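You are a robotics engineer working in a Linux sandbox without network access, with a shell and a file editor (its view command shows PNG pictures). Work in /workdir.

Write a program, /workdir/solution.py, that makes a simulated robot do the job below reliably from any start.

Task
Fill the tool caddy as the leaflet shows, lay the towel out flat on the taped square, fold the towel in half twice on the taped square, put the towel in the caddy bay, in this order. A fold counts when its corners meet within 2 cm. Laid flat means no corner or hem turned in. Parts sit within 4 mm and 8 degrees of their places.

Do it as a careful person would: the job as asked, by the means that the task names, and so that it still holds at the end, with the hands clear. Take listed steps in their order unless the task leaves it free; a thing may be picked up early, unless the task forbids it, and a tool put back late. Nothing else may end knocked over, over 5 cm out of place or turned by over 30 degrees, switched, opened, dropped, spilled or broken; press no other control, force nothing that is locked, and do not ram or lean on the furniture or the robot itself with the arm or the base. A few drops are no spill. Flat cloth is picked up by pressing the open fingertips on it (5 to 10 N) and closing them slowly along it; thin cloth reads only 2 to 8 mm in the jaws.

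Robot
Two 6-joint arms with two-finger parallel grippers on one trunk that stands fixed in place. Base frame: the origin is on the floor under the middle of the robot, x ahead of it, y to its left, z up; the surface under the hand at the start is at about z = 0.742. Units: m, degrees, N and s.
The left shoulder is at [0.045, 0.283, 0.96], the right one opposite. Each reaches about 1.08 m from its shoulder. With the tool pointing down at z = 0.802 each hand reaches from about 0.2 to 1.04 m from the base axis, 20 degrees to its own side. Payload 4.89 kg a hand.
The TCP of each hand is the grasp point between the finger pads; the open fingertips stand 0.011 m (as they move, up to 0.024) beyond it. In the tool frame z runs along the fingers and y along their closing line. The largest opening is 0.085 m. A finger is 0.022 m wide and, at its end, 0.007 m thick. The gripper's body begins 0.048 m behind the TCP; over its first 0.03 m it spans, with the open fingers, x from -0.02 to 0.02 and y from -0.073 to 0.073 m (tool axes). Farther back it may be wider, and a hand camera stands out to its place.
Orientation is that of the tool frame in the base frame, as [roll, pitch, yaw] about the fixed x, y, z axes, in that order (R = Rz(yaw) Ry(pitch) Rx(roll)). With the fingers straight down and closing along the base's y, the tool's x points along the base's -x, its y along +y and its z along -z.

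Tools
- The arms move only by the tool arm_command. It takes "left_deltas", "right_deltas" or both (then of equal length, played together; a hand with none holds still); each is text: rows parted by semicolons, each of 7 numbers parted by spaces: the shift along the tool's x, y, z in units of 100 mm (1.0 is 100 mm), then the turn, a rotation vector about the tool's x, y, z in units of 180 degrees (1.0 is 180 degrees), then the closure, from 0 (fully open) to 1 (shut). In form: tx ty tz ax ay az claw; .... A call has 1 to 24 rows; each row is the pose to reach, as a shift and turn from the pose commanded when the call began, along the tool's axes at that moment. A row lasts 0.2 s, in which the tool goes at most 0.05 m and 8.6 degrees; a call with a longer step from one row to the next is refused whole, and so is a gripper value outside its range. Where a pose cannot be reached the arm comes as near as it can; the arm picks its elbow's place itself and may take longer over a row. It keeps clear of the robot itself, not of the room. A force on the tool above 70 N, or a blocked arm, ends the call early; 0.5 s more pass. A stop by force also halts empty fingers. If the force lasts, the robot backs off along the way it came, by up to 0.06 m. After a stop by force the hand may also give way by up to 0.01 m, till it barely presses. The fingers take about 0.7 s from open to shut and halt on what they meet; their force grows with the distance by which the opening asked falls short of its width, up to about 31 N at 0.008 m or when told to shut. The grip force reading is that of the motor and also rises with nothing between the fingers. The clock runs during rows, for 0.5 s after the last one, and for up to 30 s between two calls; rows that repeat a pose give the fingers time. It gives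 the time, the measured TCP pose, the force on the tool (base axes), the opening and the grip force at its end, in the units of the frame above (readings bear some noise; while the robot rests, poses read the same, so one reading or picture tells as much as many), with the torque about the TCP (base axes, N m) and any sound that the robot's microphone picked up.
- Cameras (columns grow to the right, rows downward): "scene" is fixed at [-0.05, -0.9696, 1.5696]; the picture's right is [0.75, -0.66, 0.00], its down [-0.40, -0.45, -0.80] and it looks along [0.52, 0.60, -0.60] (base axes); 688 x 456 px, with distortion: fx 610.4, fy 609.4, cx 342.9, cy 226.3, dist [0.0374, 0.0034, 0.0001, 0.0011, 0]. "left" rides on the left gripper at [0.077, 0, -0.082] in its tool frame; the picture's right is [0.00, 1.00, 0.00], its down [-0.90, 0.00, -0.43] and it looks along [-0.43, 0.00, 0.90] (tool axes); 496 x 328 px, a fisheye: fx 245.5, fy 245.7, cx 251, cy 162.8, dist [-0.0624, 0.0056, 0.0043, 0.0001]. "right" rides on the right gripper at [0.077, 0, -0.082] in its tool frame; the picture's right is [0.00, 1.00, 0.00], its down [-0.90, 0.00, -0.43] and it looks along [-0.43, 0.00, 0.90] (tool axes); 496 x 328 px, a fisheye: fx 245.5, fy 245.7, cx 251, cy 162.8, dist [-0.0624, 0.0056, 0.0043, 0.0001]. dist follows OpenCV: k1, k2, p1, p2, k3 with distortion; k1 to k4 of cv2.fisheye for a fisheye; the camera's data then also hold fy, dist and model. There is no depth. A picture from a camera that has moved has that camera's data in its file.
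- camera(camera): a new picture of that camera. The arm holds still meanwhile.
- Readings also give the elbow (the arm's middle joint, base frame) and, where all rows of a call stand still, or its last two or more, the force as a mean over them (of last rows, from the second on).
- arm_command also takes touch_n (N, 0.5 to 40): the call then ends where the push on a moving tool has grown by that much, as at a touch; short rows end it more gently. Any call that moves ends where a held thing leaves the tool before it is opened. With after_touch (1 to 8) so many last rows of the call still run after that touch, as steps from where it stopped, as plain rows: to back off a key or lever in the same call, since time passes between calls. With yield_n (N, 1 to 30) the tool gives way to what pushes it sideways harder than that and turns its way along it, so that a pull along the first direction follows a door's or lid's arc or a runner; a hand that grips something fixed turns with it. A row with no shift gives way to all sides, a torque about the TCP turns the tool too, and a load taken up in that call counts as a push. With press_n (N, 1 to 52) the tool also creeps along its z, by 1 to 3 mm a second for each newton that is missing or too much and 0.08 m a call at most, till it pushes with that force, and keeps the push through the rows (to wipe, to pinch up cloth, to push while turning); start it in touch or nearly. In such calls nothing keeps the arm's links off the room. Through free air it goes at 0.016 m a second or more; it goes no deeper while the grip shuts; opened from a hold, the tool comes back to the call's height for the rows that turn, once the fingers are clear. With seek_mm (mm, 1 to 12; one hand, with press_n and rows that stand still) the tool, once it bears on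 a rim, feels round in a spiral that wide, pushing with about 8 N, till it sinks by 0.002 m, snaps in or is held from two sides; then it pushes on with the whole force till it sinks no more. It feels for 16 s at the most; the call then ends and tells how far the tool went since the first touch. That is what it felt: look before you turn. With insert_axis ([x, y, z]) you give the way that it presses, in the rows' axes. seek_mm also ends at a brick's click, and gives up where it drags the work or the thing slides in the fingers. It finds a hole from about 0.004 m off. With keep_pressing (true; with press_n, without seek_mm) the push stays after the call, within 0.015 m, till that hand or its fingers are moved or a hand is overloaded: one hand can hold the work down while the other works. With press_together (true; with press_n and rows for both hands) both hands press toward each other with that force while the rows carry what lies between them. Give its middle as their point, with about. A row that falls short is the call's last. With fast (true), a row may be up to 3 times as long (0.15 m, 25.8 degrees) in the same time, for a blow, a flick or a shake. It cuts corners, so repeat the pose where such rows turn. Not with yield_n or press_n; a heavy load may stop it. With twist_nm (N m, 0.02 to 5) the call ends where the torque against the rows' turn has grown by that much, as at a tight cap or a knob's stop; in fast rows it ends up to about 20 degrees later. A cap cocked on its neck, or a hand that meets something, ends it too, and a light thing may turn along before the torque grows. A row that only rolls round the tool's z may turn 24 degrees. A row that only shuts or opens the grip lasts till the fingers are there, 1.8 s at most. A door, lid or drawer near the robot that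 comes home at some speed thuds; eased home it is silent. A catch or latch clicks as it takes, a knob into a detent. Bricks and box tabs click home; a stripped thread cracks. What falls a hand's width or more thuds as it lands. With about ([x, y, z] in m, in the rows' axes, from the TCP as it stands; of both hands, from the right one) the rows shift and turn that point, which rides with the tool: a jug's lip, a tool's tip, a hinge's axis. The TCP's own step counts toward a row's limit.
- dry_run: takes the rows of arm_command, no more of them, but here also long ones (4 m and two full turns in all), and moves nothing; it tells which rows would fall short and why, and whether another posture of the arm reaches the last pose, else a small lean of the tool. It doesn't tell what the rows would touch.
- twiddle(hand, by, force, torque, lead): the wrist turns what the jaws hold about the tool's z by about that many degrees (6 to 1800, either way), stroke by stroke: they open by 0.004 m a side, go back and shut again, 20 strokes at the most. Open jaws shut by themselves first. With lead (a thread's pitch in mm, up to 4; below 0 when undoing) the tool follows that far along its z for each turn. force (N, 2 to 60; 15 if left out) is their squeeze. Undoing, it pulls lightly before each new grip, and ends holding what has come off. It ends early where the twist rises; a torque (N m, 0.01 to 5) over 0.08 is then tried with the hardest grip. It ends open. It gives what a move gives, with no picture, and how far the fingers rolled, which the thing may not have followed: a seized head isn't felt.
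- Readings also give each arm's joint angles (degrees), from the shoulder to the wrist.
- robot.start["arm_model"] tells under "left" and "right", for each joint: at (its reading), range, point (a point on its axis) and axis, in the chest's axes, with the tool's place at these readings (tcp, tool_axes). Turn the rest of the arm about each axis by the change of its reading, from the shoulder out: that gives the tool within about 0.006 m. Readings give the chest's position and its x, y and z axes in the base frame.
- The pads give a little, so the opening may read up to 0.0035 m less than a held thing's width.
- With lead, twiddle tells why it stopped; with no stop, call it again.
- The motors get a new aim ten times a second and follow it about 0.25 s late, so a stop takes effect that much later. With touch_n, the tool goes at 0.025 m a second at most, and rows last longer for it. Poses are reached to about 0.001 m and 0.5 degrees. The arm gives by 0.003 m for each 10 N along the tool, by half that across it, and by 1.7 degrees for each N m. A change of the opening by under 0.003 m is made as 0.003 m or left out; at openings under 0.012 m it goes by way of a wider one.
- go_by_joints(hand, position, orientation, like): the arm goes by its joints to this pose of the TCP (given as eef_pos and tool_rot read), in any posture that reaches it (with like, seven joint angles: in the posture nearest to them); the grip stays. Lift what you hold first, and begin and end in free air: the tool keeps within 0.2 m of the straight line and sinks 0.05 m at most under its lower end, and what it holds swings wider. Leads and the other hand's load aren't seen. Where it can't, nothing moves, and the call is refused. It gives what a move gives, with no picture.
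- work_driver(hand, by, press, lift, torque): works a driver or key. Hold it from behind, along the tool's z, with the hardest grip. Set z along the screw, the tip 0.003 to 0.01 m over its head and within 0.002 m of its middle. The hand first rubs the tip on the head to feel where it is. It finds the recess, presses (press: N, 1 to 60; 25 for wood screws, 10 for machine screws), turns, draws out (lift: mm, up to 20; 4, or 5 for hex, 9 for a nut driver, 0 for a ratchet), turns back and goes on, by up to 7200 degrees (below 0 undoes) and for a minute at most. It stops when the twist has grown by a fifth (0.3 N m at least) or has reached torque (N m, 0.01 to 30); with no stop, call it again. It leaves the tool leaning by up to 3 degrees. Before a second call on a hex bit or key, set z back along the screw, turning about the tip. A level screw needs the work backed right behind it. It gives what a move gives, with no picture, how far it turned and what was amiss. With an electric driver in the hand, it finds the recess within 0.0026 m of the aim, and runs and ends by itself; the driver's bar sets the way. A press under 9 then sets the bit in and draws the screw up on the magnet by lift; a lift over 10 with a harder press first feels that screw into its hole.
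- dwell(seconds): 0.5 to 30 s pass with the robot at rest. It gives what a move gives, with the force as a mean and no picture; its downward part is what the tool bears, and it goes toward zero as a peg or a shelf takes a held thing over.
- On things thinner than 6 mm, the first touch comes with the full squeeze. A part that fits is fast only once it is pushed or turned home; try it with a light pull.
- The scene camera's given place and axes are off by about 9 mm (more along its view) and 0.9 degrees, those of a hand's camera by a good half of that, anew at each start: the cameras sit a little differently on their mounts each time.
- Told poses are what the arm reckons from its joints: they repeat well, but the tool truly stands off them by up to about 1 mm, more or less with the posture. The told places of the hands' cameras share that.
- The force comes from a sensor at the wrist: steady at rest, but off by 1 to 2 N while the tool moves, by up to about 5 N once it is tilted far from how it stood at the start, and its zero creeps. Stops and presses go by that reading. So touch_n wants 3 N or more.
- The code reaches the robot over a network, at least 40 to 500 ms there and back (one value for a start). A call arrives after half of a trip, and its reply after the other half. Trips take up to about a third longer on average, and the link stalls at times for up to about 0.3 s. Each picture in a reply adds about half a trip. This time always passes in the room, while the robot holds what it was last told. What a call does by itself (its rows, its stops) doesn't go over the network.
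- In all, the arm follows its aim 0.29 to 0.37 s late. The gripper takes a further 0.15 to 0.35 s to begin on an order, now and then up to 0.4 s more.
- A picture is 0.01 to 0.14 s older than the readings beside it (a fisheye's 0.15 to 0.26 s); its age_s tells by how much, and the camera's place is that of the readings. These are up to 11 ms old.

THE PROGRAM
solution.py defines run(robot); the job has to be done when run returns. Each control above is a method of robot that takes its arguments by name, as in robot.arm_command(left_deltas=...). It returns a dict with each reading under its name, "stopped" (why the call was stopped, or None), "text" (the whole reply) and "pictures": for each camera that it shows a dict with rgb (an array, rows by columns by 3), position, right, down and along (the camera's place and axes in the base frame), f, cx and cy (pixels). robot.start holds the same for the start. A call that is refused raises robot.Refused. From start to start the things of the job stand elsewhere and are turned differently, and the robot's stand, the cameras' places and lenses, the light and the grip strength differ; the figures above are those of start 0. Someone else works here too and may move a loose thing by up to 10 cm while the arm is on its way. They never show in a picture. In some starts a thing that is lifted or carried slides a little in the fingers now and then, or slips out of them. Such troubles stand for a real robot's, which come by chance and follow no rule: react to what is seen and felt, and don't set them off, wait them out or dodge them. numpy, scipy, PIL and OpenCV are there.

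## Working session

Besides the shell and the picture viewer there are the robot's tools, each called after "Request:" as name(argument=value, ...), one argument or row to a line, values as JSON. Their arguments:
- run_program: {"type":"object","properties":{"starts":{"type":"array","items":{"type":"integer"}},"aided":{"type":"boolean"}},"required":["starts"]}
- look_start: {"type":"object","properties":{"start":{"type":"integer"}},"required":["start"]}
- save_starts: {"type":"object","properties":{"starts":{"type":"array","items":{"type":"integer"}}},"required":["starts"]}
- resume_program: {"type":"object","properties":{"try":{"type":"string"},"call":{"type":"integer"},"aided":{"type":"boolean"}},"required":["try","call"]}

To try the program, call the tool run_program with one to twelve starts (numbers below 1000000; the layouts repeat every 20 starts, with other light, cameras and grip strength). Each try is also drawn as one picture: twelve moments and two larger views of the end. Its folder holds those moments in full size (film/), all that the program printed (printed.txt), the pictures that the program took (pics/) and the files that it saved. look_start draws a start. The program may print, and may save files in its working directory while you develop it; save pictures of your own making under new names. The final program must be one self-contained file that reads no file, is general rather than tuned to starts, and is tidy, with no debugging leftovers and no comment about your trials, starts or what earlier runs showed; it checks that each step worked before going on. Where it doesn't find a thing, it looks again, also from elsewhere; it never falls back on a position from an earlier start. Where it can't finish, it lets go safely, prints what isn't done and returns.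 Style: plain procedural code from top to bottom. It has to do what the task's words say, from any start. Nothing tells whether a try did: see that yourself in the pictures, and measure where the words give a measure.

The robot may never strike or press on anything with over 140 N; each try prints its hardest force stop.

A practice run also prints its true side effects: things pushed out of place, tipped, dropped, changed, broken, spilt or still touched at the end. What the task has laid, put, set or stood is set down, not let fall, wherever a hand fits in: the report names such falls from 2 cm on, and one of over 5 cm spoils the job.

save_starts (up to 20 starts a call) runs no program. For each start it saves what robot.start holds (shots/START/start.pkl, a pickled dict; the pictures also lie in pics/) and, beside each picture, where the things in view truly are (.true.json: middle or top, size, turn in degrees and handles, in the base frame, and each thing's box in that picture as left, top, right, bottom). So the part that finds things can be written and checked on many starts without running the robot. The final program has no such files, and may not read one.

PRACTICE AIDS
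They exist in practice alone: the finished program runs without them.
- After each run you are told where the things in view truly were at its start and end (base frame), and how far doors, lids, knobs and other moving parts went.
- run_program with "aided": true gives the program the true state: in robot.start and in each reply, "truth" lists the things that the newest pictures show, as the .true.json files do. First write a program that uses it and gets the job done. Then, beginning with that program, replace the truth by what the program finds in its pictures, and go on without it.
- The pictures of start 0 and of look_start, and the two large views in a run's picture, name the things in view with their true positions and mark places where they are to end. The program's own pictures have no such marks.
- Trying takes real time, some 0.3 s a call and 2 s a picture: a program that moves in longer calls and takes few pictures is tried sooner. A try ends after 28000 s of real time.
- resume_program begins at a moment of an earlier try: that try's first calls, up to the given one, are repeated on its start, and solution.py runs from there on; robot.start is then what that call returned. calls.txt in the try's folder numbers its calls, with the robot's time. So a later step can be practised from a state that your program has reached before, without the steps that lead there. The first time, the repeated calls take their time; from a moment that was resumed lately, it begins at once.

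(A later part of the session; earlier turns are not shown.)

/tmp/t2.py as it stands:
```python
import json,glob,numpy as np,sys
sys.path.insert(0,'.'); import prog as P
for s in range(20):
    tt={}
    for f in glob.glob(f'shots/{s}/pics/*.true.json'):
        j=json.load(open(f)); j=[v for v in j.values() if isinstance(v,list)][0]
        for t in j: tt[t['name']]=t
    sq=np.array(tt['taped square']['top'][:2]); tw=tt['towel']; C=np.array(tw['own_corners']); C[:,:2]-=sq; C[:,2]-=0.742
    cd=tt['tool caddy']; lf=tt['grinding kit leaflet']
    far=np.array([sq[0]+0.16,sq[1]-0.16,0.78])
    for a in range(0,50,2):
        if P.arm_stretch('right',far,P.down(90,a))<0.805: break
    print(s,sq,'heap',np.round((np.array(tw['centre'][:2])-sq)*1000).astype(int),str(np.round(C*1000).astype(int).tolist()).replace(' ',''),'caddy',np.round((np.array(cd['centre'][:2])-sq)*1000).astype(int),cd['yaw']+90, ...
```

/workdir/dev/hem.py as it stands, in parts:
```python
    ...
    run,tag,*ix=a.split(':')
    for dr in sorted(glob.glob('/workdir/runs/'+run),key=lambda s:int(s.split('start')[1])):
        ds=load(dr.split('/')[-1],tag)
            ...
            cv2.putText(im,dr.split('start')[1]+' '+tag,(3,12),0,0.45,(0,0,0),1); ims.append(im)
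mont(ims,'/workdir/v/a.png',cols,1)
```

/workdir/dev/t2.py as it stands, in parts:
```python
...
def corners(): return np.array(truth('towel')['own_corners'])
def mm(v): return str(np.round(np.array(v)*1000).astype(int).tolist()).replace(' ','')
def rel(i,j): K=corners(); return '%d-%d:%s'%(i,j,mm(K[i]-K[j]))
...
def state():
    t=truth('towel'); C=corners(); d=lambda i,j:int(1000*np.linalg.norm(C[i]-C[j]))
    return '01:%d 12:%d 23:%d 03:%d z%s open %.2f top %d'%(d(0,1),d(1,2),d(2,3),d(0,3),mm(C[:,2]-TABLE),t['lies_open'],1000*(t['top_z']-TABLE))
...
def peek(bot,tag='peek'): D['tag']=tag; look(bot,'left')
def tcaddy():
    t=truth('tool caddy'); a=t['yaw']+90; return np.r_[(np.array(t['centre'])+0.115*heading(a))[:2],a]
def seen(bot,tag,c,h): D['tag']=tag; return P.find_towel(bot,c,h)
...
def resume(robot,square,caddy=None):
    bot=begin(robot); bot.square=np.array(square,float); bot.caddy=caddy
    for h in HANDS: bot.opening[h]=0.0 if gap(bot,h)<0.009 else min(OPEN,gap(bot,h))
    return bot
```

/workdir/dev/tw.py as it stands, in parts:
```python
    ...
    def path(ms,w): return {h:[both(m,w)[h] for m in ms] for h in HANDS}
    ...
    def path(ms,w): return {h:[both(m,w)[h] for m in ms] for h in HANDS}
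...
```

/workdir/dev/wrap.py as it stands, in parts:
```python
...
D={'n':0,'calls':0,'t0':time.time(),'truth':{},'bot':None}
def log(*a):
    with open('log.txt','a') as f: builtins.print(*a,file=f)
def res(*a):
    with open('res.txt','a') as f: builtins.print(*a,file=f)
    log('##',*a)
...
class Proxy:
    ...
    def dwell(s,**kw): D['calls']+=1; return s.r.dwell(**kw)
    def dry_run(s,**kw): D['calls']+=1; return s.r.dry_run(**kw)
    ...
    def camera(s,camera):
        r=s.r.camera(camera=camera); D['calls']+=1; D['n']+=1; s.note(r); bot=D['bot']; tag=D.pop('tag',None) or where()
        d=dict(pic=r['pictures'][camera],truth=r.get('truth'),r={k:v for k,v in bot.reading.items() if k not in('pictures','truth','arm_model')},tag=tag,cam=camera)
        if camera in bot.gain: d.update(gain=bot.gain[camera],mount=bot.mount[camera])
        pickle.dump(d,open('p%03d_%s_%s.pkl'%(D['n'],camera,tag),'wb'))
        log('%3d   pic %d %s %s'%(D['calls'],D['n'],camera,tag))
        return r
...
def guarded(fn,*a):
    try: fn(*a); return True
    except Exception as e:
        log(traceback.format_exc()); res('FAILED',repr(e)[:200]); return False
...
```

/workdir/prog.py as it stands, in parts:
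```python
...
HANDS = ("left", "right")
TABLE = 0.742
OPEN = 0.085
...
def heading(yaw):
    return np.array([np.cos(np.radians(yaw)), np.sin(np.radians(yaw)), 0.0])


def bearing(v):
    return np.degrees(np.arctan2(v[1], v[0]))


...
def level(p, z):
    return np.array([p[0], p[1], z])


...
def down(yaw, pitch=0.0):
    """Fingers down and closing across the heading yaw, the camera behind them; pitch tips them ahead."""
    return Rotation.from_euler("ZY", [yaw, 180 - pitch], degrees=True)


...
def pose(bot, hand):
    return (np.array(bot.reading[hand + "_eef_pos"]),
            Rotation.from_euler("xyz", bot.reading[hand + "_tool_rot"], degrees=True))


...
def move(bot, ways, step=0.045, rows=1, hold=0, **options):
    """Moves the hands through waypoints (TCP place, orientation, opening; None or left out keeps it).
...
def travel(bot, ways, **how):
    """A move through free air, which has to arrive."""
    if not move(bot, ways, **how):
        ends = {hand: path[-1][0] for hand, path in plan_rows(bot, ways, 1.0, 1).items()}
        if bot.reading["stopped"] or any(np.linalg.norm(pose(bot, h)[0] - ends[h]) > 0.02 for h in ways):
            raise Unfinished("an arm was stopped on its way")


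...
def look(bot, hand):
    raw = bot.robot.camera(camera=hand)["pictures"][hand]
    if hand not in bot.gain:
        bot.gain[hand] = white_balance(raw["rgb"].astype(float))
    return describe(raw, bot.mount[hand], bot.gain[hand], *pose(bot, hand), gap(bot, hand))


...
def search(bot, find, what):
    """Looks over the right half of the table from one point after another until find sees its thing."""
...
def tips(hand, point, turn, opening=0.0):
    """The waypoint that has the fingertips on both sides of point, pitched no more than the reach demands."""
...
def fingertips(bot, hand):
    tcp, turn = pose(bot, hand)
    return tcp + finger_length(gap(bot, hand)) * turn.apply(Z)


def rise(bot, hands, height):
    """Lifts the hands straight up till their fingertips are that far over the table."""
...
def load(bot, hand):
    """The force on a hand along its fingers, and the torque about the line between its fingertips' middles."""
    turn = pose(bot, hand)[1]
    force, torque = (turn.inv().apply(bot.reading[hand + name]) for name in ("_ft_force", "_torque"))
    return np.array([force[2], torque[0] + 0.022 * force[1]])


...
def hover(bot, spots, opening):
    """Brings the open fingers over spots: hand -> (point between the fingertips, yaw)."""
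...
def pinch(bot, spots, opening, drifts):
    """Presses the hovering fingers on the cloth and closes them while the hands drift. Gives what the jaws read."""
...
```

```bash
cd /workdir; python3 - <<'E'
import json,numpy as np,sys,glob
sys.path.insert(0,'.')
import prog as P
for s in range(7,20):
    T={}
    for f in glob.glob(f'shots/{s}/pics/*.true.json'):
        d=json.load(open(f)); d=d if isinstance(d,list) else d.get('things',d); T.update({t['name']:t for t in d})
    sq=np.array(T['taped square']['top'][:2]); L=T.get('grinding kit leaflet'); b=T['caddy bay']; nl=np.zeros(2)
    if L:
        c=np.array(L['centre'][:2]); u=P.heading(L['yaw'])[:2]; v=P.heading(L['yaw']+90)[:2]
        cs=[c+a*u*0.21+e*v*0.0965 for a in(-1,1) for e in(-1,1)]; cs.sort(key=lambda p:-p[1]); nl=min(cs[:2],key=lambda p:p[0])
    print(s,'sq',sq,'leaflet',np.round(nl,3),'rel',np.round(nl-sq,3),'bay',b['top'][:2],b['yaw'],'rel',np.round(b['top'][:2]-sq,2))
E
for s in 133 139 136 121; do grep -n "flat" runs/027_start$s/log.txt | head -2; done; sed -n 14,36p runs/027_start133/log.txt | cut -c1-230
```

```text
7 sq [0.65 0.11] leaflet [0. 0.] rel [-0.65 -0.11] bay [0.573, -0.253] -100.0 rel [-0.08 -0.36]
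8 sq [0.6  0.21] leaflet [0.792 0.016] rel [ 0.192 -0.194] bay [0.479, -0.176] -87.0 rel [-0.12 -0.39]
9 sq [0.55 0.21] leaflet [ 0.69  -0.037] rel [ 0.14  -0.247] bay [0.482, -0.186] -90.0 rel [-0.07 -0.4 ]
10 sq [0.7  0.11] leaflet [ 0.865 -0.134] rel [ 0.165 -0.244] bay [0.593, -0.275] -94.0 rel [-0.11 -0.38]
11 sq [0.6  0.26] leaflet [ 0.765 -0.019] rel [ 0.165 -0.279] bay [0.479, -0.128] -91.0 rel [-0.12 -0.39]
12 sq [0.5  0.26] leaflet [ 0.68  -0.009] rel [ 0.18  -0.269] bay [0.424, -0.126] -94.0 rel [-0.08 -0.39]
13 sq [0.55 0.11] leaflet [ 0.72  -0.133] rel [ 0.17  -0.243] bay [0.437, -0.277] -83.0 rel [-0.11 -0.39]
14 sq [0.65 0.21] leaflet [ 0.78  -0.073] rel [ 0.13  -0.283] bay [0.55, -0.172] -87.0 rel [-0.1  -0.38]
15 sq [0.55 0.31] leaflet [0.676 0.125] rel [ 0.126 -0.185] bay [0.448, -0.073] -90.0 rel [-0.1  -0.38]
16 sq [0.6  0.16] leaflet [ 0.732 -0.068] rel [ 0.132 -0.228] bay [0.52, -0.235] -92.0 rel [-0.08 -0.4 ]
17 sq [0.7  0.26] leaflet [0.955 0.044] rel [ 0.255 -0.216] bay [0.62, -0.132] -86.0 rel [-0.08 -0.39]
18 sq [0.65 0.31] leaflet [0.866 0.14 ] rel [ 0.216 -0.17 ] bay [0.566, -0.077] -89.0 rel [-0.08 -0.39]
19 sq [0.65 0.26] leaflet [0. 0.] rel [-0.65 -0.26] bay [0.527, -0.135] -90.0 rel [-0.12 -0.4 ]
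36: 35   pic 7 left flat
35: 34   pic 8 left flat
37: 36   pic 8 left flat
33: 32   pic 7 left flat
 13   18.3   30 find_towel         l [0.5374,0.0499,0.9949] F[0.1,0.5,-0.8] gap 0.0853 g0  
 14   pic 6 left heap
 15   19.5   34 hover              l [0.5374,0.05,0.9949] F[-0.2,0.4,-0.7] gap 0.0853 g0 | r [0.3997,-0.4694,1.0204] F[-0.2,0.3,0.4] gap 0.0853 g0  
 16   22.9   38 hover              l [0.4761,0.1664,0.8229] F[-0.6,-0.1,0.4] gap 0.0568 g0 | r [0.5546,-0.0589,0.8223] F[-0.1,0.3,0.4] gap 0.0568 g0  
 17   25.0   48 pinch              l [0.4762,0.1657,0.7651] F[-0.2,0.8,0.7] gap 0.0568 g0 | r [0.5532,-0.0572,0.7652] F[-0.3,-0.1,0.7] gap 0.0568 g0  
 18   26.4   57 press_evenly       l [0.4764,0.1652,0.7622] F[-0.4,-0.3,7.1] T[-0.24,0.04,-0.02] R[-179.4,0.0,-164.9] gap 0.0577 g2 | r [0.553,-0.0566,0.7615] F[-2.3,-0.4,9.4] T[0.28,0.1,0.06] R[179.4,-0.1,-148.0] gap 0.0577 g2 {'
 19   27.8   64 press_evenly       l [0.4764,0.1652,0.7622] F[-0.6,-0.2,7.1] T[-0.26,0.03,-0.03] R[-179.3,0.0,-164.9] gap 0.0577 g1 | r [0.5531,-0.0567,0.7616] F[-0.9,-0.4,6.1] T[0.12,0.07,0.05] R[179.1,0.0,-147.9] gap 0.0571 g1 {
 20   29.1   70 press_evenly       l [0.4764,0.1652,0.7622] F[-0.6,-0.4,7.1] T[-0.23,0.01,-0.03] R[-179.3,0.0,-164.9] gap 0.0577 g2 | r [0.5536,-0.0575,0.7619] F[-1.7,0.4,5.9] T[-0.06,-0.09,0.01] R[178.7,0.0,-148.0] gap 0.0571 g1 
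 21   30.5   77 press_evenly       l [0.4764,0.1652,0.7622] F[-0.6,-0.2,7.1] T[-0.24,0.01,-0.02] R[-179.3,0.0,-164.9] gap 0.0577 g2 | r [0.5537,-0.0577,0.7618] F[-2.1,0.4,7.8] T[-0.09,-0.05,-0.01] R[178.7,0.0,-148.0] gap 0.0577 g2
 22   31.9   85 press_evenly       l [0.4764,0.1652,0.7622] F[-0.6,-0.3,7.3] T[-0.24,0.01,-0.03] R[-179.3,0.0,-164.9] gap 0.0577 g2 | r [0.5534,-0.057,0.7617] F[-2.0,-0.1,7.6] T[0.16,0.05,0.03] R[179.1,0.0,-147.9] gap 0.0577 g2 {'
 23   33.3   93 press_evenly       l [0.4764,0.1652,0.7622] F[-0.6,-0.4,6.9] T[-0.22,0.0,-0.02] R[-179.3,0.0,-164.9] gap 0.0577 g1 | r [0.5534,-0.057,0.7618] F[-2.0,-0.3,8.0] T[0.06,0.02,0.01] R[179.0,0.0,-147.9] gap 0.0571 g1 {'p
 24   36.5  111 pinch              l [0.484,0.1378,0.7673] F[-0.3,1.6,8.3] T[-0.1,0.17,-0.02] R[-179.8,0.0,-164.6] gap 0.0020 g31 | r [0.5389,-0.0333,0.767] F[0.8,-1.4,7.0] T[0.01,-0.02,0.0] R[179.3,0.2,-147.9] gap 0.0023 g33 {'pr
 25   37.8  124 spread             l [0.4833,0.1377,0.8336] F[-0.7,0.2,-0.4] gap 0.0020 g30 | r [0.5378,-0.0336,0.8326] F[-0.1,0.8,-0.2] gap 0.0023 g33  
 26   40.4  141 spread             l [0.4401,0.2201,1.1257] F[-0.9,-0.3,0.2] gap 0.0020 g31 | r [0.4404,0.0012,1.1263] F[-0.5,0.0,0.1] gap 0.0023 g33  
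 27   42.3  150 spread             l [0.4395,0.2382,1.1253] F[-0.2,-1.8,-0.3] gap 0.0020 g30 | r [0.4403,-0.0171,1.1266] F[0.0,2.3,-0.1] gap 0.0023 g33 {'touch_n': 3.5} ["stopped in row 6 (left hand): the force on the tool changed
 28   46.7  177 spread             l [0.6999,0.2339,0.7888] F[-0.5,0.2,0.2] gap 0.0020 g30 | r [0.6986,-0.0108,0.7866] F[-0.3,-0.4,0.3] gap 0.0023 g33  
 29   47.7  183 other              l [0.6996,0.2338,0.8151] F[-0.4,-0.9,0.7] gap 0.0020 g31 | r [0.6982,-0.0109,0.8161] F[-0.2,0.7,0.6] gap 0.0023 g32  
 30   48.7  189 release            l [0.7038,0.2376,0.8019] F[0.0,-0.3,0.2] gap 0.0020 g30 | r [0.7023,-0.0137,0.8011] F[0.3,1.0,-0.3] gap 0.0023 g33  
 31   50.9  195 release            l [0.7208,0.2551,0.7981] F[-0.4,0.4,-0.2] gap 0.0499 g0 | r [0.7193,-0.0333,0.798] F[-0.5,0.1,0.0] gap 0.0499 g0  
 32   51.9  197 release            l [0.7206,0.255,0.826] F[-0.1,-0.2,-0.1] gap 0.0499 g0 | r [0.7187,-0.0325,0.826] F[0.1,-0.1,-0.3] gap 0.0499 g0  
 33   56.6  202 park_right         r [0.4003,-0.4703,1.0197] F[-1.1,0.0,0.1] gap 0.0847 g0  
 34   59.0  206 find_towel         l [0.6071,0.1097,1.0953] F[-1.0,0.6,-0.5] gap 0.0853 g0  
 35   pic 7 left flat
```

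```bash
cd /workdir; cat >> dev/t2.py <<'E'
def dry(bot,ways):
    deltas={}
    for h,way in ways.items():
        o,R=pose(bot,h); back=R.inv()
        deltas[h+'_deltas']=';'.join(' '.join('%.5f'%v for v in [*back.apply(p-o)*10,*(back*t).as_rotvec()/np.pi,np.clip(1-g/OPEN,0,1)]) for p,t,g in way)
    try: return bot.robot.dry_run(**deltas)['text']
    except Exception as e: return 'REFUSED '+str(e)
E
cat > solution.py <<'E'
import sys; sys.path.insert(0,'/workdir/dev')
from t2 import *
def pair(c,way,w,z,op=0.0):
    return {h:tips(h,level(c,TABLE+z)+s*w/2*heading(way+90),down(way-45*s),op) for h,s in zip(HANDS,(1,-1))}
def job(bot):
    travel(bot,{h:[v] for h,v in pair([0.55,0.15],0,0.3,0.25).items()})
    for sq in ((0.5,0.26),(0.55,0.31),(0.65,0.31),(0.7,0.26),(0.7,0.11),(0.55,0.11)):
        for phi in (-60,-90):
            c=np.array([sq[0]-0.04,sq[1],0]); u=heading(phi)
            P_=[pair(c,0,0.245,0.35),pair(c+0.06*u,phi/2,0.245,0.35),pair(c+0.06*u,phi,0.245,0.35),pair(c-0.1*u,phi,0.245,0.16),pair(c+0.06*u,phi,0.245,0.02),pair(c+0.08*u,phi,0.28,0.02,0.05)]
            log(sq,phi,'F1',dry(bot,{h:[p[h] for p in P_] for h in HANDS}))
            u=heading(phi+90)
            P_=[pair(c,phi+90,0.2,0.2),pair(c+0.14*u,phi+90,0.163,0.0,0.057),pair(c+0.12*u,phi+90,0.123,0.0),pair(c+0.12*u,phi+90,0.123,0.3),pair(c-0.02*u,phi+90,0.123,0.13),pair(c+0.12*u,phi+90,0.123,0.02)]
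            log(sq,phi,'F2',dry(bot,{h:[p[h] for p in P_] for h in HANDS}))
def run(robot):
    guarded(job,resume(robot,(0.55,0.11,0)))
E
```

```text
(no output)
```

Request:
resume_program(
  try="027_start133",
  call=35,
  aided=true,
)

```text
start 133: the program ran to its end; ended at 65 s after 25 calls; force stops 0; side effects: none; picture: runs/028_start133/film.png
truly, at the start (base frame, m): tool caddy middle [0.474, -0.273, 0.756], turned -83.0 degrees; agate mortar middle [0.377, -0.475, 0.761], turned -90.0 degrees; brass sieve middle [0.45, -0.475, 0.76], turned -90.0 degrees; agate pestle middle [0.508, -0.475, 0.783], turned -90.0 degrees; powder brush middle [0.559, -0.475, 0.797], turned -90.0 degrees; micro spatula middle [0.61, -0.475, 0.802], turned -90.0 degrees; towel middle [0.453, 0.022, 0.758], its own corners [[0.393, -0.031, 0.743], [0.412, 0.093, 0.767], [0.476, 0.177, 0.743], [0.557, -0.067, 0.743]], 34% lying open; taped square top [0.55, 0.11, 0.742], turned -90.0 degrees; caddy bay top [0.438, -0.277, 0.746], turned -83.0 degrees; white drying tray middle [0.49, -0.475, 0.754], turned -90.0 degrees; grinding kit leaflet middle [0.802, -0.348, 0.875], turned -94.0 degrees
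truly, at the end (base frame, m): tool caddy middle [0.474, -0.273, 0.756], turned -83.0 degrees; agate mortar middle [0.377, -0.475, 0.761], turned -90.0 degrees; brass sieve middle [0.45, -0.475, 0.76], turned -90.0 degrees; agate pestle middle [0.508, -0.475, 0.783], turned -90.0 degrees; powder brush middle [0.559, -0.475, 0.797], turned -90.0 degrees; micro spatula middle [0.61, -0.475, 0.802], turned -90.0 degrees; towel middle [0.568, 0.112, 0.743], its own corners [[0.387, -0.035, 0.743], [0.396, 0.254, 0.743], [0.745, 0.259, 0.744], [0.736, -0.025, 0.743]], 99% lying open; taped square top [0.55, 0.11, 0.742], turned -90.0 degrees; caddy bay top [0.438, -0.277, 0.746], turned -83.0 degrees
```

```bash
cd /workdir; cut -c1-420 runs/028_start133/log.txt
```

```text
  1   62.3  114 job                l [0.5494,0.2998,1.0155] F[-0.5,0.4,0.6] gap 0.0000 g26 | r [0.5523,-0.0004,1.0167] F[0.2,-0.1,0.3] gap 0.0000 g26  
(0.5, 0.26) -60 F1 every row is in reach
(0.5, 0.26) -60 F2 every row is in reach
(0.5, 0.26) -90 F1 every row is in reach
(0.5, 0.26) -90 F2 every row is in reach
(0.55, 0.31) -60 F1 every row is in reach
(0.55, 0.31) -60 F2 every row is in reach
(0.55, 0.31) -90 F1 every row is in reach
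(0.55, 0.31) -90 F2 every row is in reach
(0.65, 0.31) -60 F1 every row is in reach
(0.65, 0.31) -60 F2 every row is in reach
(0.65, 0.31) -90 F1 left hand would fall short: row 5 (row 5: the arm would meet the other arm; short by 0.153 m and 0.0 degrees; another posture of the arm reaches the last pose)
right hand would fall short: row 4 (row 4: the arm would meet the other arm; short by 0.141 m and 24.0 degrees; another posture of the arm reaches the last pose)
(0.65, 0.31) -90 F2 every row is in reach
(0.7, 0.26) -60 F1 every row is in reach
(0.7, 0.26) -60 F2 every row is in reach
(0.7, 0.26) -90 F1 left hand would fall short: row 5 (row 5: the arm would meet the other arm; short by 0.15 m and 0.0 degrees; another posture of the arm reaches the last pose)
right hand would fall short: row 4 (row 4: the arm would meet the other arm; short by 0.1 m and 13.0 degrees; another posture of the arm reaches the last pose)
(0.7, 0.26) -90 F2 every row is in reach
(0.7, 0.11) -60 F1 every row is in reach
(0.7, 0.11) -60 F2 every row is in reach
(0.7, 0.11) -90 F1 every row is in reach
(0.7, 0.11) -90 F2 every row is in reach
(0.55, 0.11) -60 F1 every row is in reach
(0.55, 0.11) -60 F2 every row is in reach
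(0.55, 0.11) -90 F1 every row is in reach
(0.55, 0.11) -90 F2 every row is in reach
```

```bash
cd /workdir; cat > dev/fu.py <<'E'
"""fold-under experiments"""
import sys; sys.path.insert(0,'/workdir/dev')
from t2 import *
SIDE={'left':1,'right':-1}
def pair(middle,way,width,z,op=0.0):
    return {h:tips(h,level(middle,TABLE+z)+s*width/2*heading(way+90),down(way-45*s),op) for h,s in SIDE.items()}
def both(*ps): return {h:[p[h] for p in ps] for h in HANDS}
def inframe(v,way): return np.array([v@heading(way),v@heading(way+90),v[2]])
def show(bot,tag,way,origin,cams=('left',)):
    for c in cams: D['tag']=tag; bot.robot.camera(camera=c)
    res('  %-8s'%tag,' '.join('%d%s'%(i,mm(inframe(k-level(origin,TABLE),way))) for i,k in enumerate(corners())),'|',' '.join(h[0]+mm(inframe(fingertips(bot,h)-level(origin,TABLE),way)) for h in HANDS))
def grab(bot,tipsof,way,bite=0.037,extra=0.02):
    op=bite+extra; inward={h:heading(way+180+45*s) for h,s in SIDE.items()}
    spots={h:(level(tipsof[h]+(bite-op/2)*inward[h],TABLE),way-45*s) for h,s in SIDE.items()}
    P.hover(bot,spots,op); g=P.pinch(bot,spots,op,{h:op/2*inward[h] for h in HANDS})
    return g
def drop(bot,way,z=None,hands=HANDS):
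    S={h:fingertips(bot,h) for h in hands}
    move(bot,{h:[tips(h,S[h]+0.025*heading(way+45*SIDE[h]),down(way-45*SIDE[h]),0.05)] for h in hands},hold=3)
    rise(bot,hands,0.06)
E
cat > solution.py <<'E'
import sys; sys.path.insert(0,'/workdir/dev')
from fu import *
def job(bot):
    sq=level(bot.square,TABLE); peek(bot); K=corners(); res(state())
    way0=bearing(K[2]-K[3])-90
    g=grab(bot,{'left':K[2],'right':K[3]},way0); res('grab',g)
    a,b=fingertips(bot,'left'),fingertips(bot,'right'); w=np.linalg.norm(a-b)+0.003; m=(a+b)/2
    way=-60; u=heading(way); c=sq+[-0.03,-0.02,0]; F=c+0.0875*u; L=0.324; u0=heading(way0)
    move(bot,both(pair(m-0.01*u0,way0,w,0.07),pair(m-0.12*u0,way0,w,0.28),pair(F-0.02*u,(way0+way)/2,w,0.36),pair(F,way,w,0.36)),step=0.035,hold=3)
    show(bot,'hang',way,F,('left','scene'))
    move(bot,both(pair(F-0.02*u,way,w,0.325),pair(F-0.07*u,way,w,0.28)),step=0.02); show(bot,'touch',way,F,('left','scene'))
    move(bot,both(pair(F-0.18*u,way,w,0.16)),step=0.025); show(bot,'back',way,F,('left','right','scene'))
    move(bot,both(pair(F-0.14*u,way,w,0.13)),step=0.025); show(bot,'fwd1',way,F,('left','right'))
    move(bot,both(pair(F-0.09*u,way,w,0.085)),step=0.025); show(bot,'fwd2',way,F,('left','right','scene'))
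    K=corners(); E={'left':K[1],'right':K[0]}; way2=bearing(K[1]-K[0])-90
    move(bot,{h:[tips(h,level(E[h]-0.033*heading(way2+45*s),TABLE+0.025),down(way2-45*s))] for h,s in SIDE.items()},step=0.015); show(bot,'there',way,F,('left','right'))
    drop(bot,way2)
    seen(bot,'once',c,0.35); show(bot,'once',way,F,()); res(rel(2,1),rel(3,0),state())
def run(robot):
    bot=resume(robot,(0.55,0.11,0)); look(bot,'right'); bot.caddy=tcaddy(); guarded(job,bot)
E
```

```text
(no output)
```

Request:
resume_program(
  try="027_start133",
  call=35,
  aided=true,
)

```text
start 133: the program ran to its end; ended at 105 s after 36 calls; force stops 0; side effects: none; picture: runs/029_start133/film.png
truly, at the start (base frame, m): tool caddy middle [0.474, -0.273, 0.756], turned -83.0 degrees; agate mortar middle [0.377, -0.475, 0.761], turned -90.0 degrees; brass sieve middle [0.45, -0.475, 0.76], turned -90.0 degrees; agate pestle middle [0.508, -0.475, 0.783], turned -90.0 degrees; powder brush middle [0.559, -0.475, 0.797], turned -90.0 degrees; micro spatula middle [0.61, -0.475, 0.802], turned -90.0 degrees; towel middle [0.453, 0.022, 0.758], its own corners [[0.393, -0.031, 0.743], [0.412, 0.093, 0.767], [0.476, 0.177, 0.743], [0.557, -0.067, 0.743]], 34% lying open; taped square top [0.55, 0.11, 0.742], turned -90.0 degrees; caddy bay top [0.438, -0.277, 0.746], turned -83.0 degrees; white drying tray middle [0.49, -0.475, 0.754], turned -90.0 degrees; grinding kit leaflet middle [0.802, -0.348, 0.875], turned -94.0 degrees
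truly, at the end (base frame, m): tool caddy middle [0.474, -0.273, 0.756], turned -83.0 degrees; agate mortar middle [0.377, -0.475, 0.761], turned -90.0 degrees; brass sieve middle [0.45, -0.475, 0.76], turned -90.0 degrees; agate pestle middle [0.508, -0.475, 0.783], turned -90.0 degrees; powder brush middle [0.559, -0.475, 0.797], turned -90.0 degrees; micro spatula middle [0.61, -0.475, 0.802], turned -90.0 degrees; towel middle [0.475, 0.084, 0.745], its own corners [[0.371, -0.058, 0.743], [0.616, 0.095, 0.743], [0.639, 0.077, 0.763], [0.38, -0.03, 0.744]], 50% lying open; taped square top [0.55, 0.11, 0.742], turned -90.0 degrees; caddy bay top [0.438, -0.277, 0.746], turned -83.0 degrees; white drying tray middle [0.49, -0.475, 0.754], turned -90.0 degrees
```

```bash
cd /workdir; cat runs/029_*/res.txt; grep -v pic runs/029_*/log.txt | cut -c1-200 | tail -22
```

```text
01:289 12:349 23:284 03:349 z[1,1,2,1] open 0.99 top 10
grab {'left': 0.0017, 'right': 0.002}
  hang     0[-30,-188,49] 1[-35,98,15] 2[-6,125,368] 3[-3,-118,365] | l[0,118,356] r[-2,-117,358]
  touch    0[-68,-186,1] 1[-42,97,1] 2[-77,124,293] 3[-71,-118,286] | l[-70,118,281] r[-70,-117,280]
  back     0[-66,-189,1] 1[-42,97,1] 2[-187,124,171] 3[-181,-119,167] | l[-180,118,159] r[-180,-118,160]
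  fwd1     0[-53,-192,1] 1[-42,97,1] 2[-147,123,142] 3[-141,-118,137] | l[-140,117,130] r[-140,-117,130]
  fwd2     0[-47,-192,1] 1[-42,97,1] 2[-97,124,96] 3[-91,-119,92] | l[-90,117,84] r[-90,-118,85]
  there    0[-36,-201,1] 1[-44,88,1] 2[-72,81,37] 3[-71,-169,32] | l[-66,74,25] r[-70,-167,25]
  once     0[-34,-203,1] 1[-44,86,1] 2[-17,97,21] 3[-54,-181,2] | l[-60,48,241] r[338,-382,266]
2-1:[23,-18,20] 3-0:[9,28,1] 01:288 12:35 23:280 03:29 z[1,1,21,2] open 0.50 top 22
  9   72.2   22 press_evenly       l [0.7389,0.2532,0.7624] F[-0.6,1.9,7.4] T[0.13,-0.14,-0.01] R[-178.1,0.2,132.8] gap 0.0580 g1 | r [0.7309,-0.0187,0.7619] F[-1.9,-0.4,6.7] T[0.06,0.03,0.05] R[179.2
 10   73.6   25 press_evenly       l [0.7393,0.2536,0.7623] F[-0.5,1.9,7.1] T[0.06,-0.15,0.02] R[-178.2,0.1,132.8] gap 0.0580 g1 | r [0.7308,-0.0186,0.7618] F[-2.2,-0.4,8.0] T[0.07,0.1,0.04] R[179.1,0
 11   76.7   33 pinch              l [0.7192,0.234,0.7674] F[0.9,1.8,6.9] T[-0.03,0.03,-0.04] R[-178.0,0.0,132.9] gap 0.0017 g33 | r [0.7123,0.0014,0.767] F[0.7,-1.1,6.4] T[0.03,-0.03,0.02] R[179.2,0.
## grab {'left': 0.0017, 'right': 0.002}
 12   81.7   50 job                l [0.6661,0.0735,1.1224] F[-0.8,0.1,0.0] gap 0.0017 g32 | r [0.4618,-0.0425,1.1239] F[-0.4,0.1,0.2] gap 0.0020 g32  
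##   hang     0[-30,-188,49] 1[-35,98,15] 2[-6,125,368] 3[-3,-118,365] | l[0,118,356] r[-2,-117,358]
 15   84.0   59 job                l [0.6305,0.1339,1.0472] F[0.1,0.6,0.5] gap 0.0017 g33 | r [0.4275,0.0167,1.0456] F[-0.5,0.1,0.3] gap 0.0020 g33  
##   touch    0[-68,-186,1] 1[-42,97,1] 2[-77,124,293] 3[-71,-118,286] | l[-70,118,281] r[-70,-117,280]
 18   86.4   69 job                l [0.576,0.2291,0.9253] F[-0.5,0.3,0.5] gap 0.0017 g32 | r [0.3713,0.1109,0.9258] F[-0.5,0.1,-0.7] gap 0.0020 g33  
##   back     0[-66,-189,1] 1[-42,97,1] 2[-187,124,171] 3[-181,-119,167] | l[-180,118,159] r[-180,-118,160]
 22   88.0   77 job                l [0.5946,0.1938,0.8964] F[0.5,0.4,0.0] gap 0.0017 g33 | r [0.393,0.0769,0.8955] F[0.0,0.6,0.7] gap 0.0020 g33  
##   fwd1     0[-53,-192,1] 1[-42,97,1] 2[-147,123,142] 3[-141,-118,137] | l[-140,117,130] r[-140,-117,130]
 25   89.6   84 job                l [0.6201,0.1513,0.8504] F[-0.2,0.6,0.2] gap 0.0017 g33 | r [0.4165,0.0333,0.851] F[-0.1,0.1,0.5] gap 0.0020 g33  
##   fwd2     0[-47,-192,1] 1[-42,97,1] 2[-97,124,96] 3[-91,-119,92] | l[-90,117,84] r[-90,-118,85]
 29   92.0   94 job                l [0.595,0.1082,0.7913] F[-0.9,0.3,0.9] gap 0.0017 g33 | r [0.384,-0.0089,0.7912] F[-1.0,0.4,0.4] gap 0.0020 g33  
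##   there    0[-36,-201,1] 1[-44,88,1] 2[-72,81,37] 3[-71,-169,32] | l[-66,74,25] r[-70,-167,25]
 32   94.5  103 drop               l [0.6192,0.1012,0.7881] F[-0.1,0.1,0.1] gap 0.0505 g0 | r [0.3761,-0.0332,0.7886] F[-0.5,0.4,0.0] gap 0.0508 g0  
 33   95.7  104 drop               l [0.6188,0.1012,0.8264] F[0.0,0.5,-0.1] gap 0.0505 g0 | r [0.3761,-0.0332,0.8259] F[-0.5,0.1,-0.2] gap 0.0508 g0  
 34  100.7  109 park_right         r [0.4019,-0.4695,1.0197] F[-0.5,0.0,0.0] gap 0.0847 g0  
 35  104.6  112 find_towel         l [0.5779,0.09,0.9952] F[-0.5,0.8,-0.1] gap 0.0853 g0  
##   once     0[-34,-203,1] 1[-44,86,1] 2[-17,97,21] 3[-54,-181,2] | l[-60,48,241] r[338,-382,266]
## 2-1:[23,-18,20] 3-0:[9,28,1] 01:288 12:35 23:280 03:29 z[1,1,21,2] open 0.50 top 22
```

```bash
cd /workdir; cat > dev/raw.py <<'E'
import sys,glob,pickle,cv2,numpy as np,os,re
sys.path.insert(0,'/workdir/dev')
# raw.py cols scale 'runglob:regex' ...   (raw pictures side by side) 
cols=int(sys.argv[1]); sc=float(sys.argv[2]); ims=[]
for a in sys.argv[3:]:
    run,rx=a.split(':')
    for dr in sorted(glob.glob('/workdir/runs/'+run),key=lambda s:int(s.split('start')[1])):
        for f in sorted(glob.glob(dr+'/p*.pkl')):
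            if not re.search(rx,os.path.basename(f)): continue
            d=pickle.load(open(f,'rb')); im=d['pic']['rgb'][...,::-1].copy()
            if d['cam']=='scene': im=im[40:328+40,60:496+60] if not os.environ.get('CROP') else cv2.resize(im[eval(os.environ['CROP'])],(496,328),interpolation=cv2.INTER_CUBIC)
            im=cv2.resize(im,None,fx=sc,fy=sc,interpolation=cv2.INTER_AREA if sc<1 else cv2.INTER_CUBIC)
            cv2.putText(im,dr.split('start')[1]+' '+os.path.basename(f)[5:-4],(3,14),0,0.5,(0,255,255),1); ims.append(im)
while len(ims)%cols: ims.append(np.zeros_like(ims[0]))
cv2.imwrite('/workdir/v/a.png',np.vstack([np.hstack(ims[i:i+cols]) for i in range(0,len(ims),cols)]))
E
python3 dev/raw.py 4 0.8 '029*:scene|back|fwd2|there|once'
```

```text
(no output)
```

View /workdir/v/a.png

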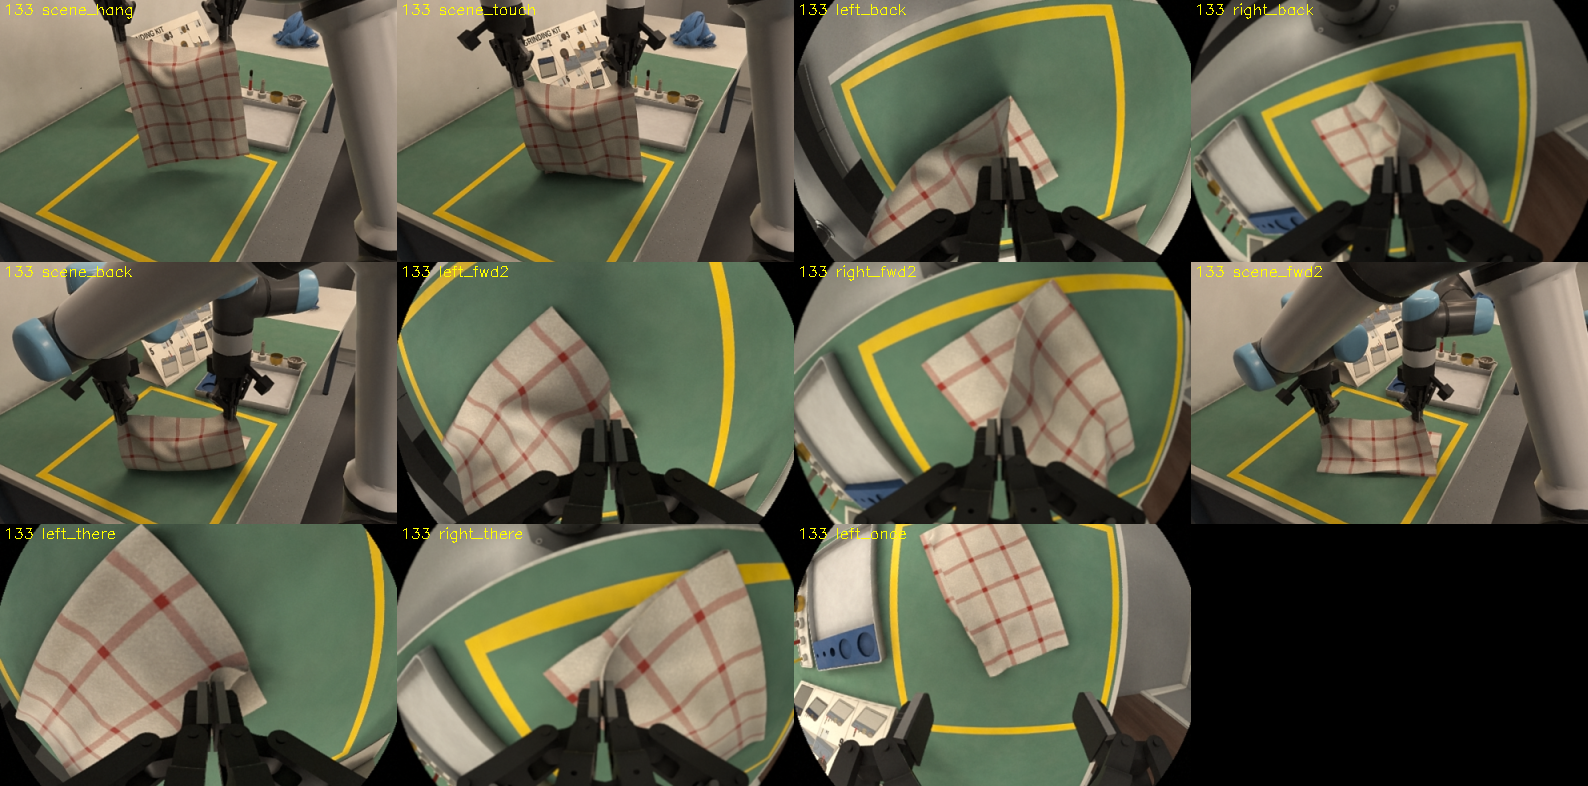

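```bash
cd /workdir; cat > solution.py <<'E'
import sys; sys.path.insert(0,'/workdir/dev')
from fu import *
def job(bot):
    way=-60; sq=level(bot.square,TABLE); u=heading(way); c=sq+[-0.03,-0.02,0]; F=c+0.0875*u
    for k in range(3): show(bot,'hang',way,F); bot.robot.dwell(seconds=0.7)
    for w in (0.236,0.244,0.250,0.256,0.262,0.25,0.236):
        move(bot,both(pair(F,way,w,0.37)),step=0.002,hold=5); show(bot,'w%d'%(w*1000),way,F,('scene',)); res('    ',bot.reading['left_ft_force'],bot.reading['right_ft_force'],gap(bot,'left'),gap(bot,'right'))
def run(robot):
    bot=resume(robot,(0.55,0.11,0)); look(bot,'right'); bot.caddy=None; guarded(job,bot)
E
grep -n "" runs/029_start133/calls.txt | sed -n 44,52p
```

```text
44:44 72.2 s arm_command
45:45 73.6 s arm_command
46:46 76.7 s arm_command
47:47 81.7 s arm_command
48:48 81.8 s camera
49:49 81.9 s camera
50:50 84.0 s arm_command
51:51 84.0 s camera
52:52 84.2 s camera
```

Request:
resume_program(
  try="029_start133",
  call=47,
  aided=true,
)

```text
start 133: the program ran to its end; ended at 104 s after 21 calls; force stops 0; side effects: gk towel is still touched; picture: runs/030_start133/film.png
truly, at the start (base frame, m): tool caddy middle [0.474, -0.273, 0.756], turned -83.0 degrees; agate mortar middle [0.377, -0.475, 0.761], turned -90.0 degrees; brass sieve middle [0.45, -0.475, 0.76], turned -90.0 degrees; agate pestle middle [0.508, -0.475, 0.783], turned -90.0 degrees; powder brush middle [0.559, -0.475, 0.797], turned -90.0 degrees; micro spatula middle [0.61, -0.475, 0.802], turned -90.0 degrees; towel middle [0.453, 0.022, 0.758], its own corners [[0.393, -0.031, 0.743], [0.412, 0.093, 0.767], [0.476, 0.177, 0.743], [0.557, -0.067, 0.743]], 34% lying open; taped square top [0.55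, 0.11, 0.742], turned -90.0 degrees; caddy bay top [0.438, -0.277, 0.746], turned -83.0 degrees; white drying tray middle [0.49, -0.475, 0.754], turned -90.0 degrees; grinding kit leaflet middle [0.802, -0.348, 0.875], turned -94.0 degrees
truly, at the end (base frame, m): tool caddy middle [0.474, -0.273, 0.756], turned -83.0 degrees; agate mortar middle [0.377, -0.475, 0.761], turned -90.0 degrees; brass sieve middle [0.45, -0.475, 0.76], turned -90.0 degrees; agate pestle middle [0.508, -0.475, 0.783], turned -90.0 degrees; powder brush middle [0.559, -0.475, 0.797], turned -90.0 degrees; micro spatula middle [0.61, -0.475, 0.802], turned -90.0 degrees; towel middle [0.542, 0.014, 0.955], its own corners [[0.386, -0.05, 0.803], [0.635, 0.09, 0.77], [0.669, 0.082, 1.124], [0.46, -0.045, 1.119]], 15% lying open; taped square top [0.55, 0.11, 0.742], turned -90.0 degrees; caddy bay top [0.438, -0.277, 0.746], turned -83.0 degrees
```

```bash
cd /workdir; cat runs/030_*/res.txt; python3 dev/raw.py 4 0.8 '030*:scene'
```

```text
  hang     0[-30,-188,49] 1[-35,98,15] 2[-6,125,368] 3[-3,-118,365] | l[0,118,356] r[-2,-117,358]
  hang     0[-31,-188,49] 1[-33,99,15] 2[-6,125,368] 3[-3,-118,365] | l[0,118,356] r[-2,-117,358]
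  hang     0[-28,-188,49] 1[-33,99,15] 2[-6,125,368] 3[-3,-118,365] | l[0,118,356] r[-2,-117,358]
  w236     0[-24,-186,60] 1[-32,101,28] 2[-7,124,382] 3[-1,-120,376] | l[-1,118,370] r[0,-118,369]
     [0.3, 0.5, -0.3] [0.0, 0.5, 0.1] 0.0017 0.002
  w244     0[-23,-186,60] 1[-31,100,28] 2[-6,129,382] 3[-1,-123,377] | l[0,122,370] r[0,-121,370]
     [0.3, 1.0, 0.2] [0.2, 0.1, -0.2] 0.0017 0.002
  w250     0[-18,-187,60] 1[-26,100,29] 2[-6,132,382] 3[0,-127,377] | l[0,125,370] r[1,-126,370]
     [-1.0, 0.7, 0.0] [0.2, 0.7, 0.0] 0.0017 0.002
  w256     0[-18,-187,60] 1[-21,99,29] 2[-6,134,382] 3[-2,-129,377] | l[0,128,370] r[-1,-128,370]
     [-1.0, -0.1, 0.0] [0.5, 0.2, 0.1] 0.0017 0.002
  w262     0[-18,-186,59] 1[-12,99,29] 2[-6,137,381] 3[0,-131,377] | l[0,130,370] r[0,-130,370]
     [-3.0, -2.3, 0.6] [3.3, 2.3, 0.6] 0.0017 0.002
  w250     0[-20,-187,61] 1[-25,99,29] 2[-7,132,382] 3[-1,-128,377] | l[0,126,370] r[0,-127,371]
     [-0.1, -0.1, 0.0] [-0.7, 0.3, 0.3] 0.0017 0.002
  w236     0[-34,-186,61] 1[-30,100,28] 2[-6,125,382] 3[-1,-119,377] | l[0,118,370] r[0,-118,370]
     [-0.1, 0.1, 0.4] [-0.5, 0.0, 0.6] 0.0017 0.002
```

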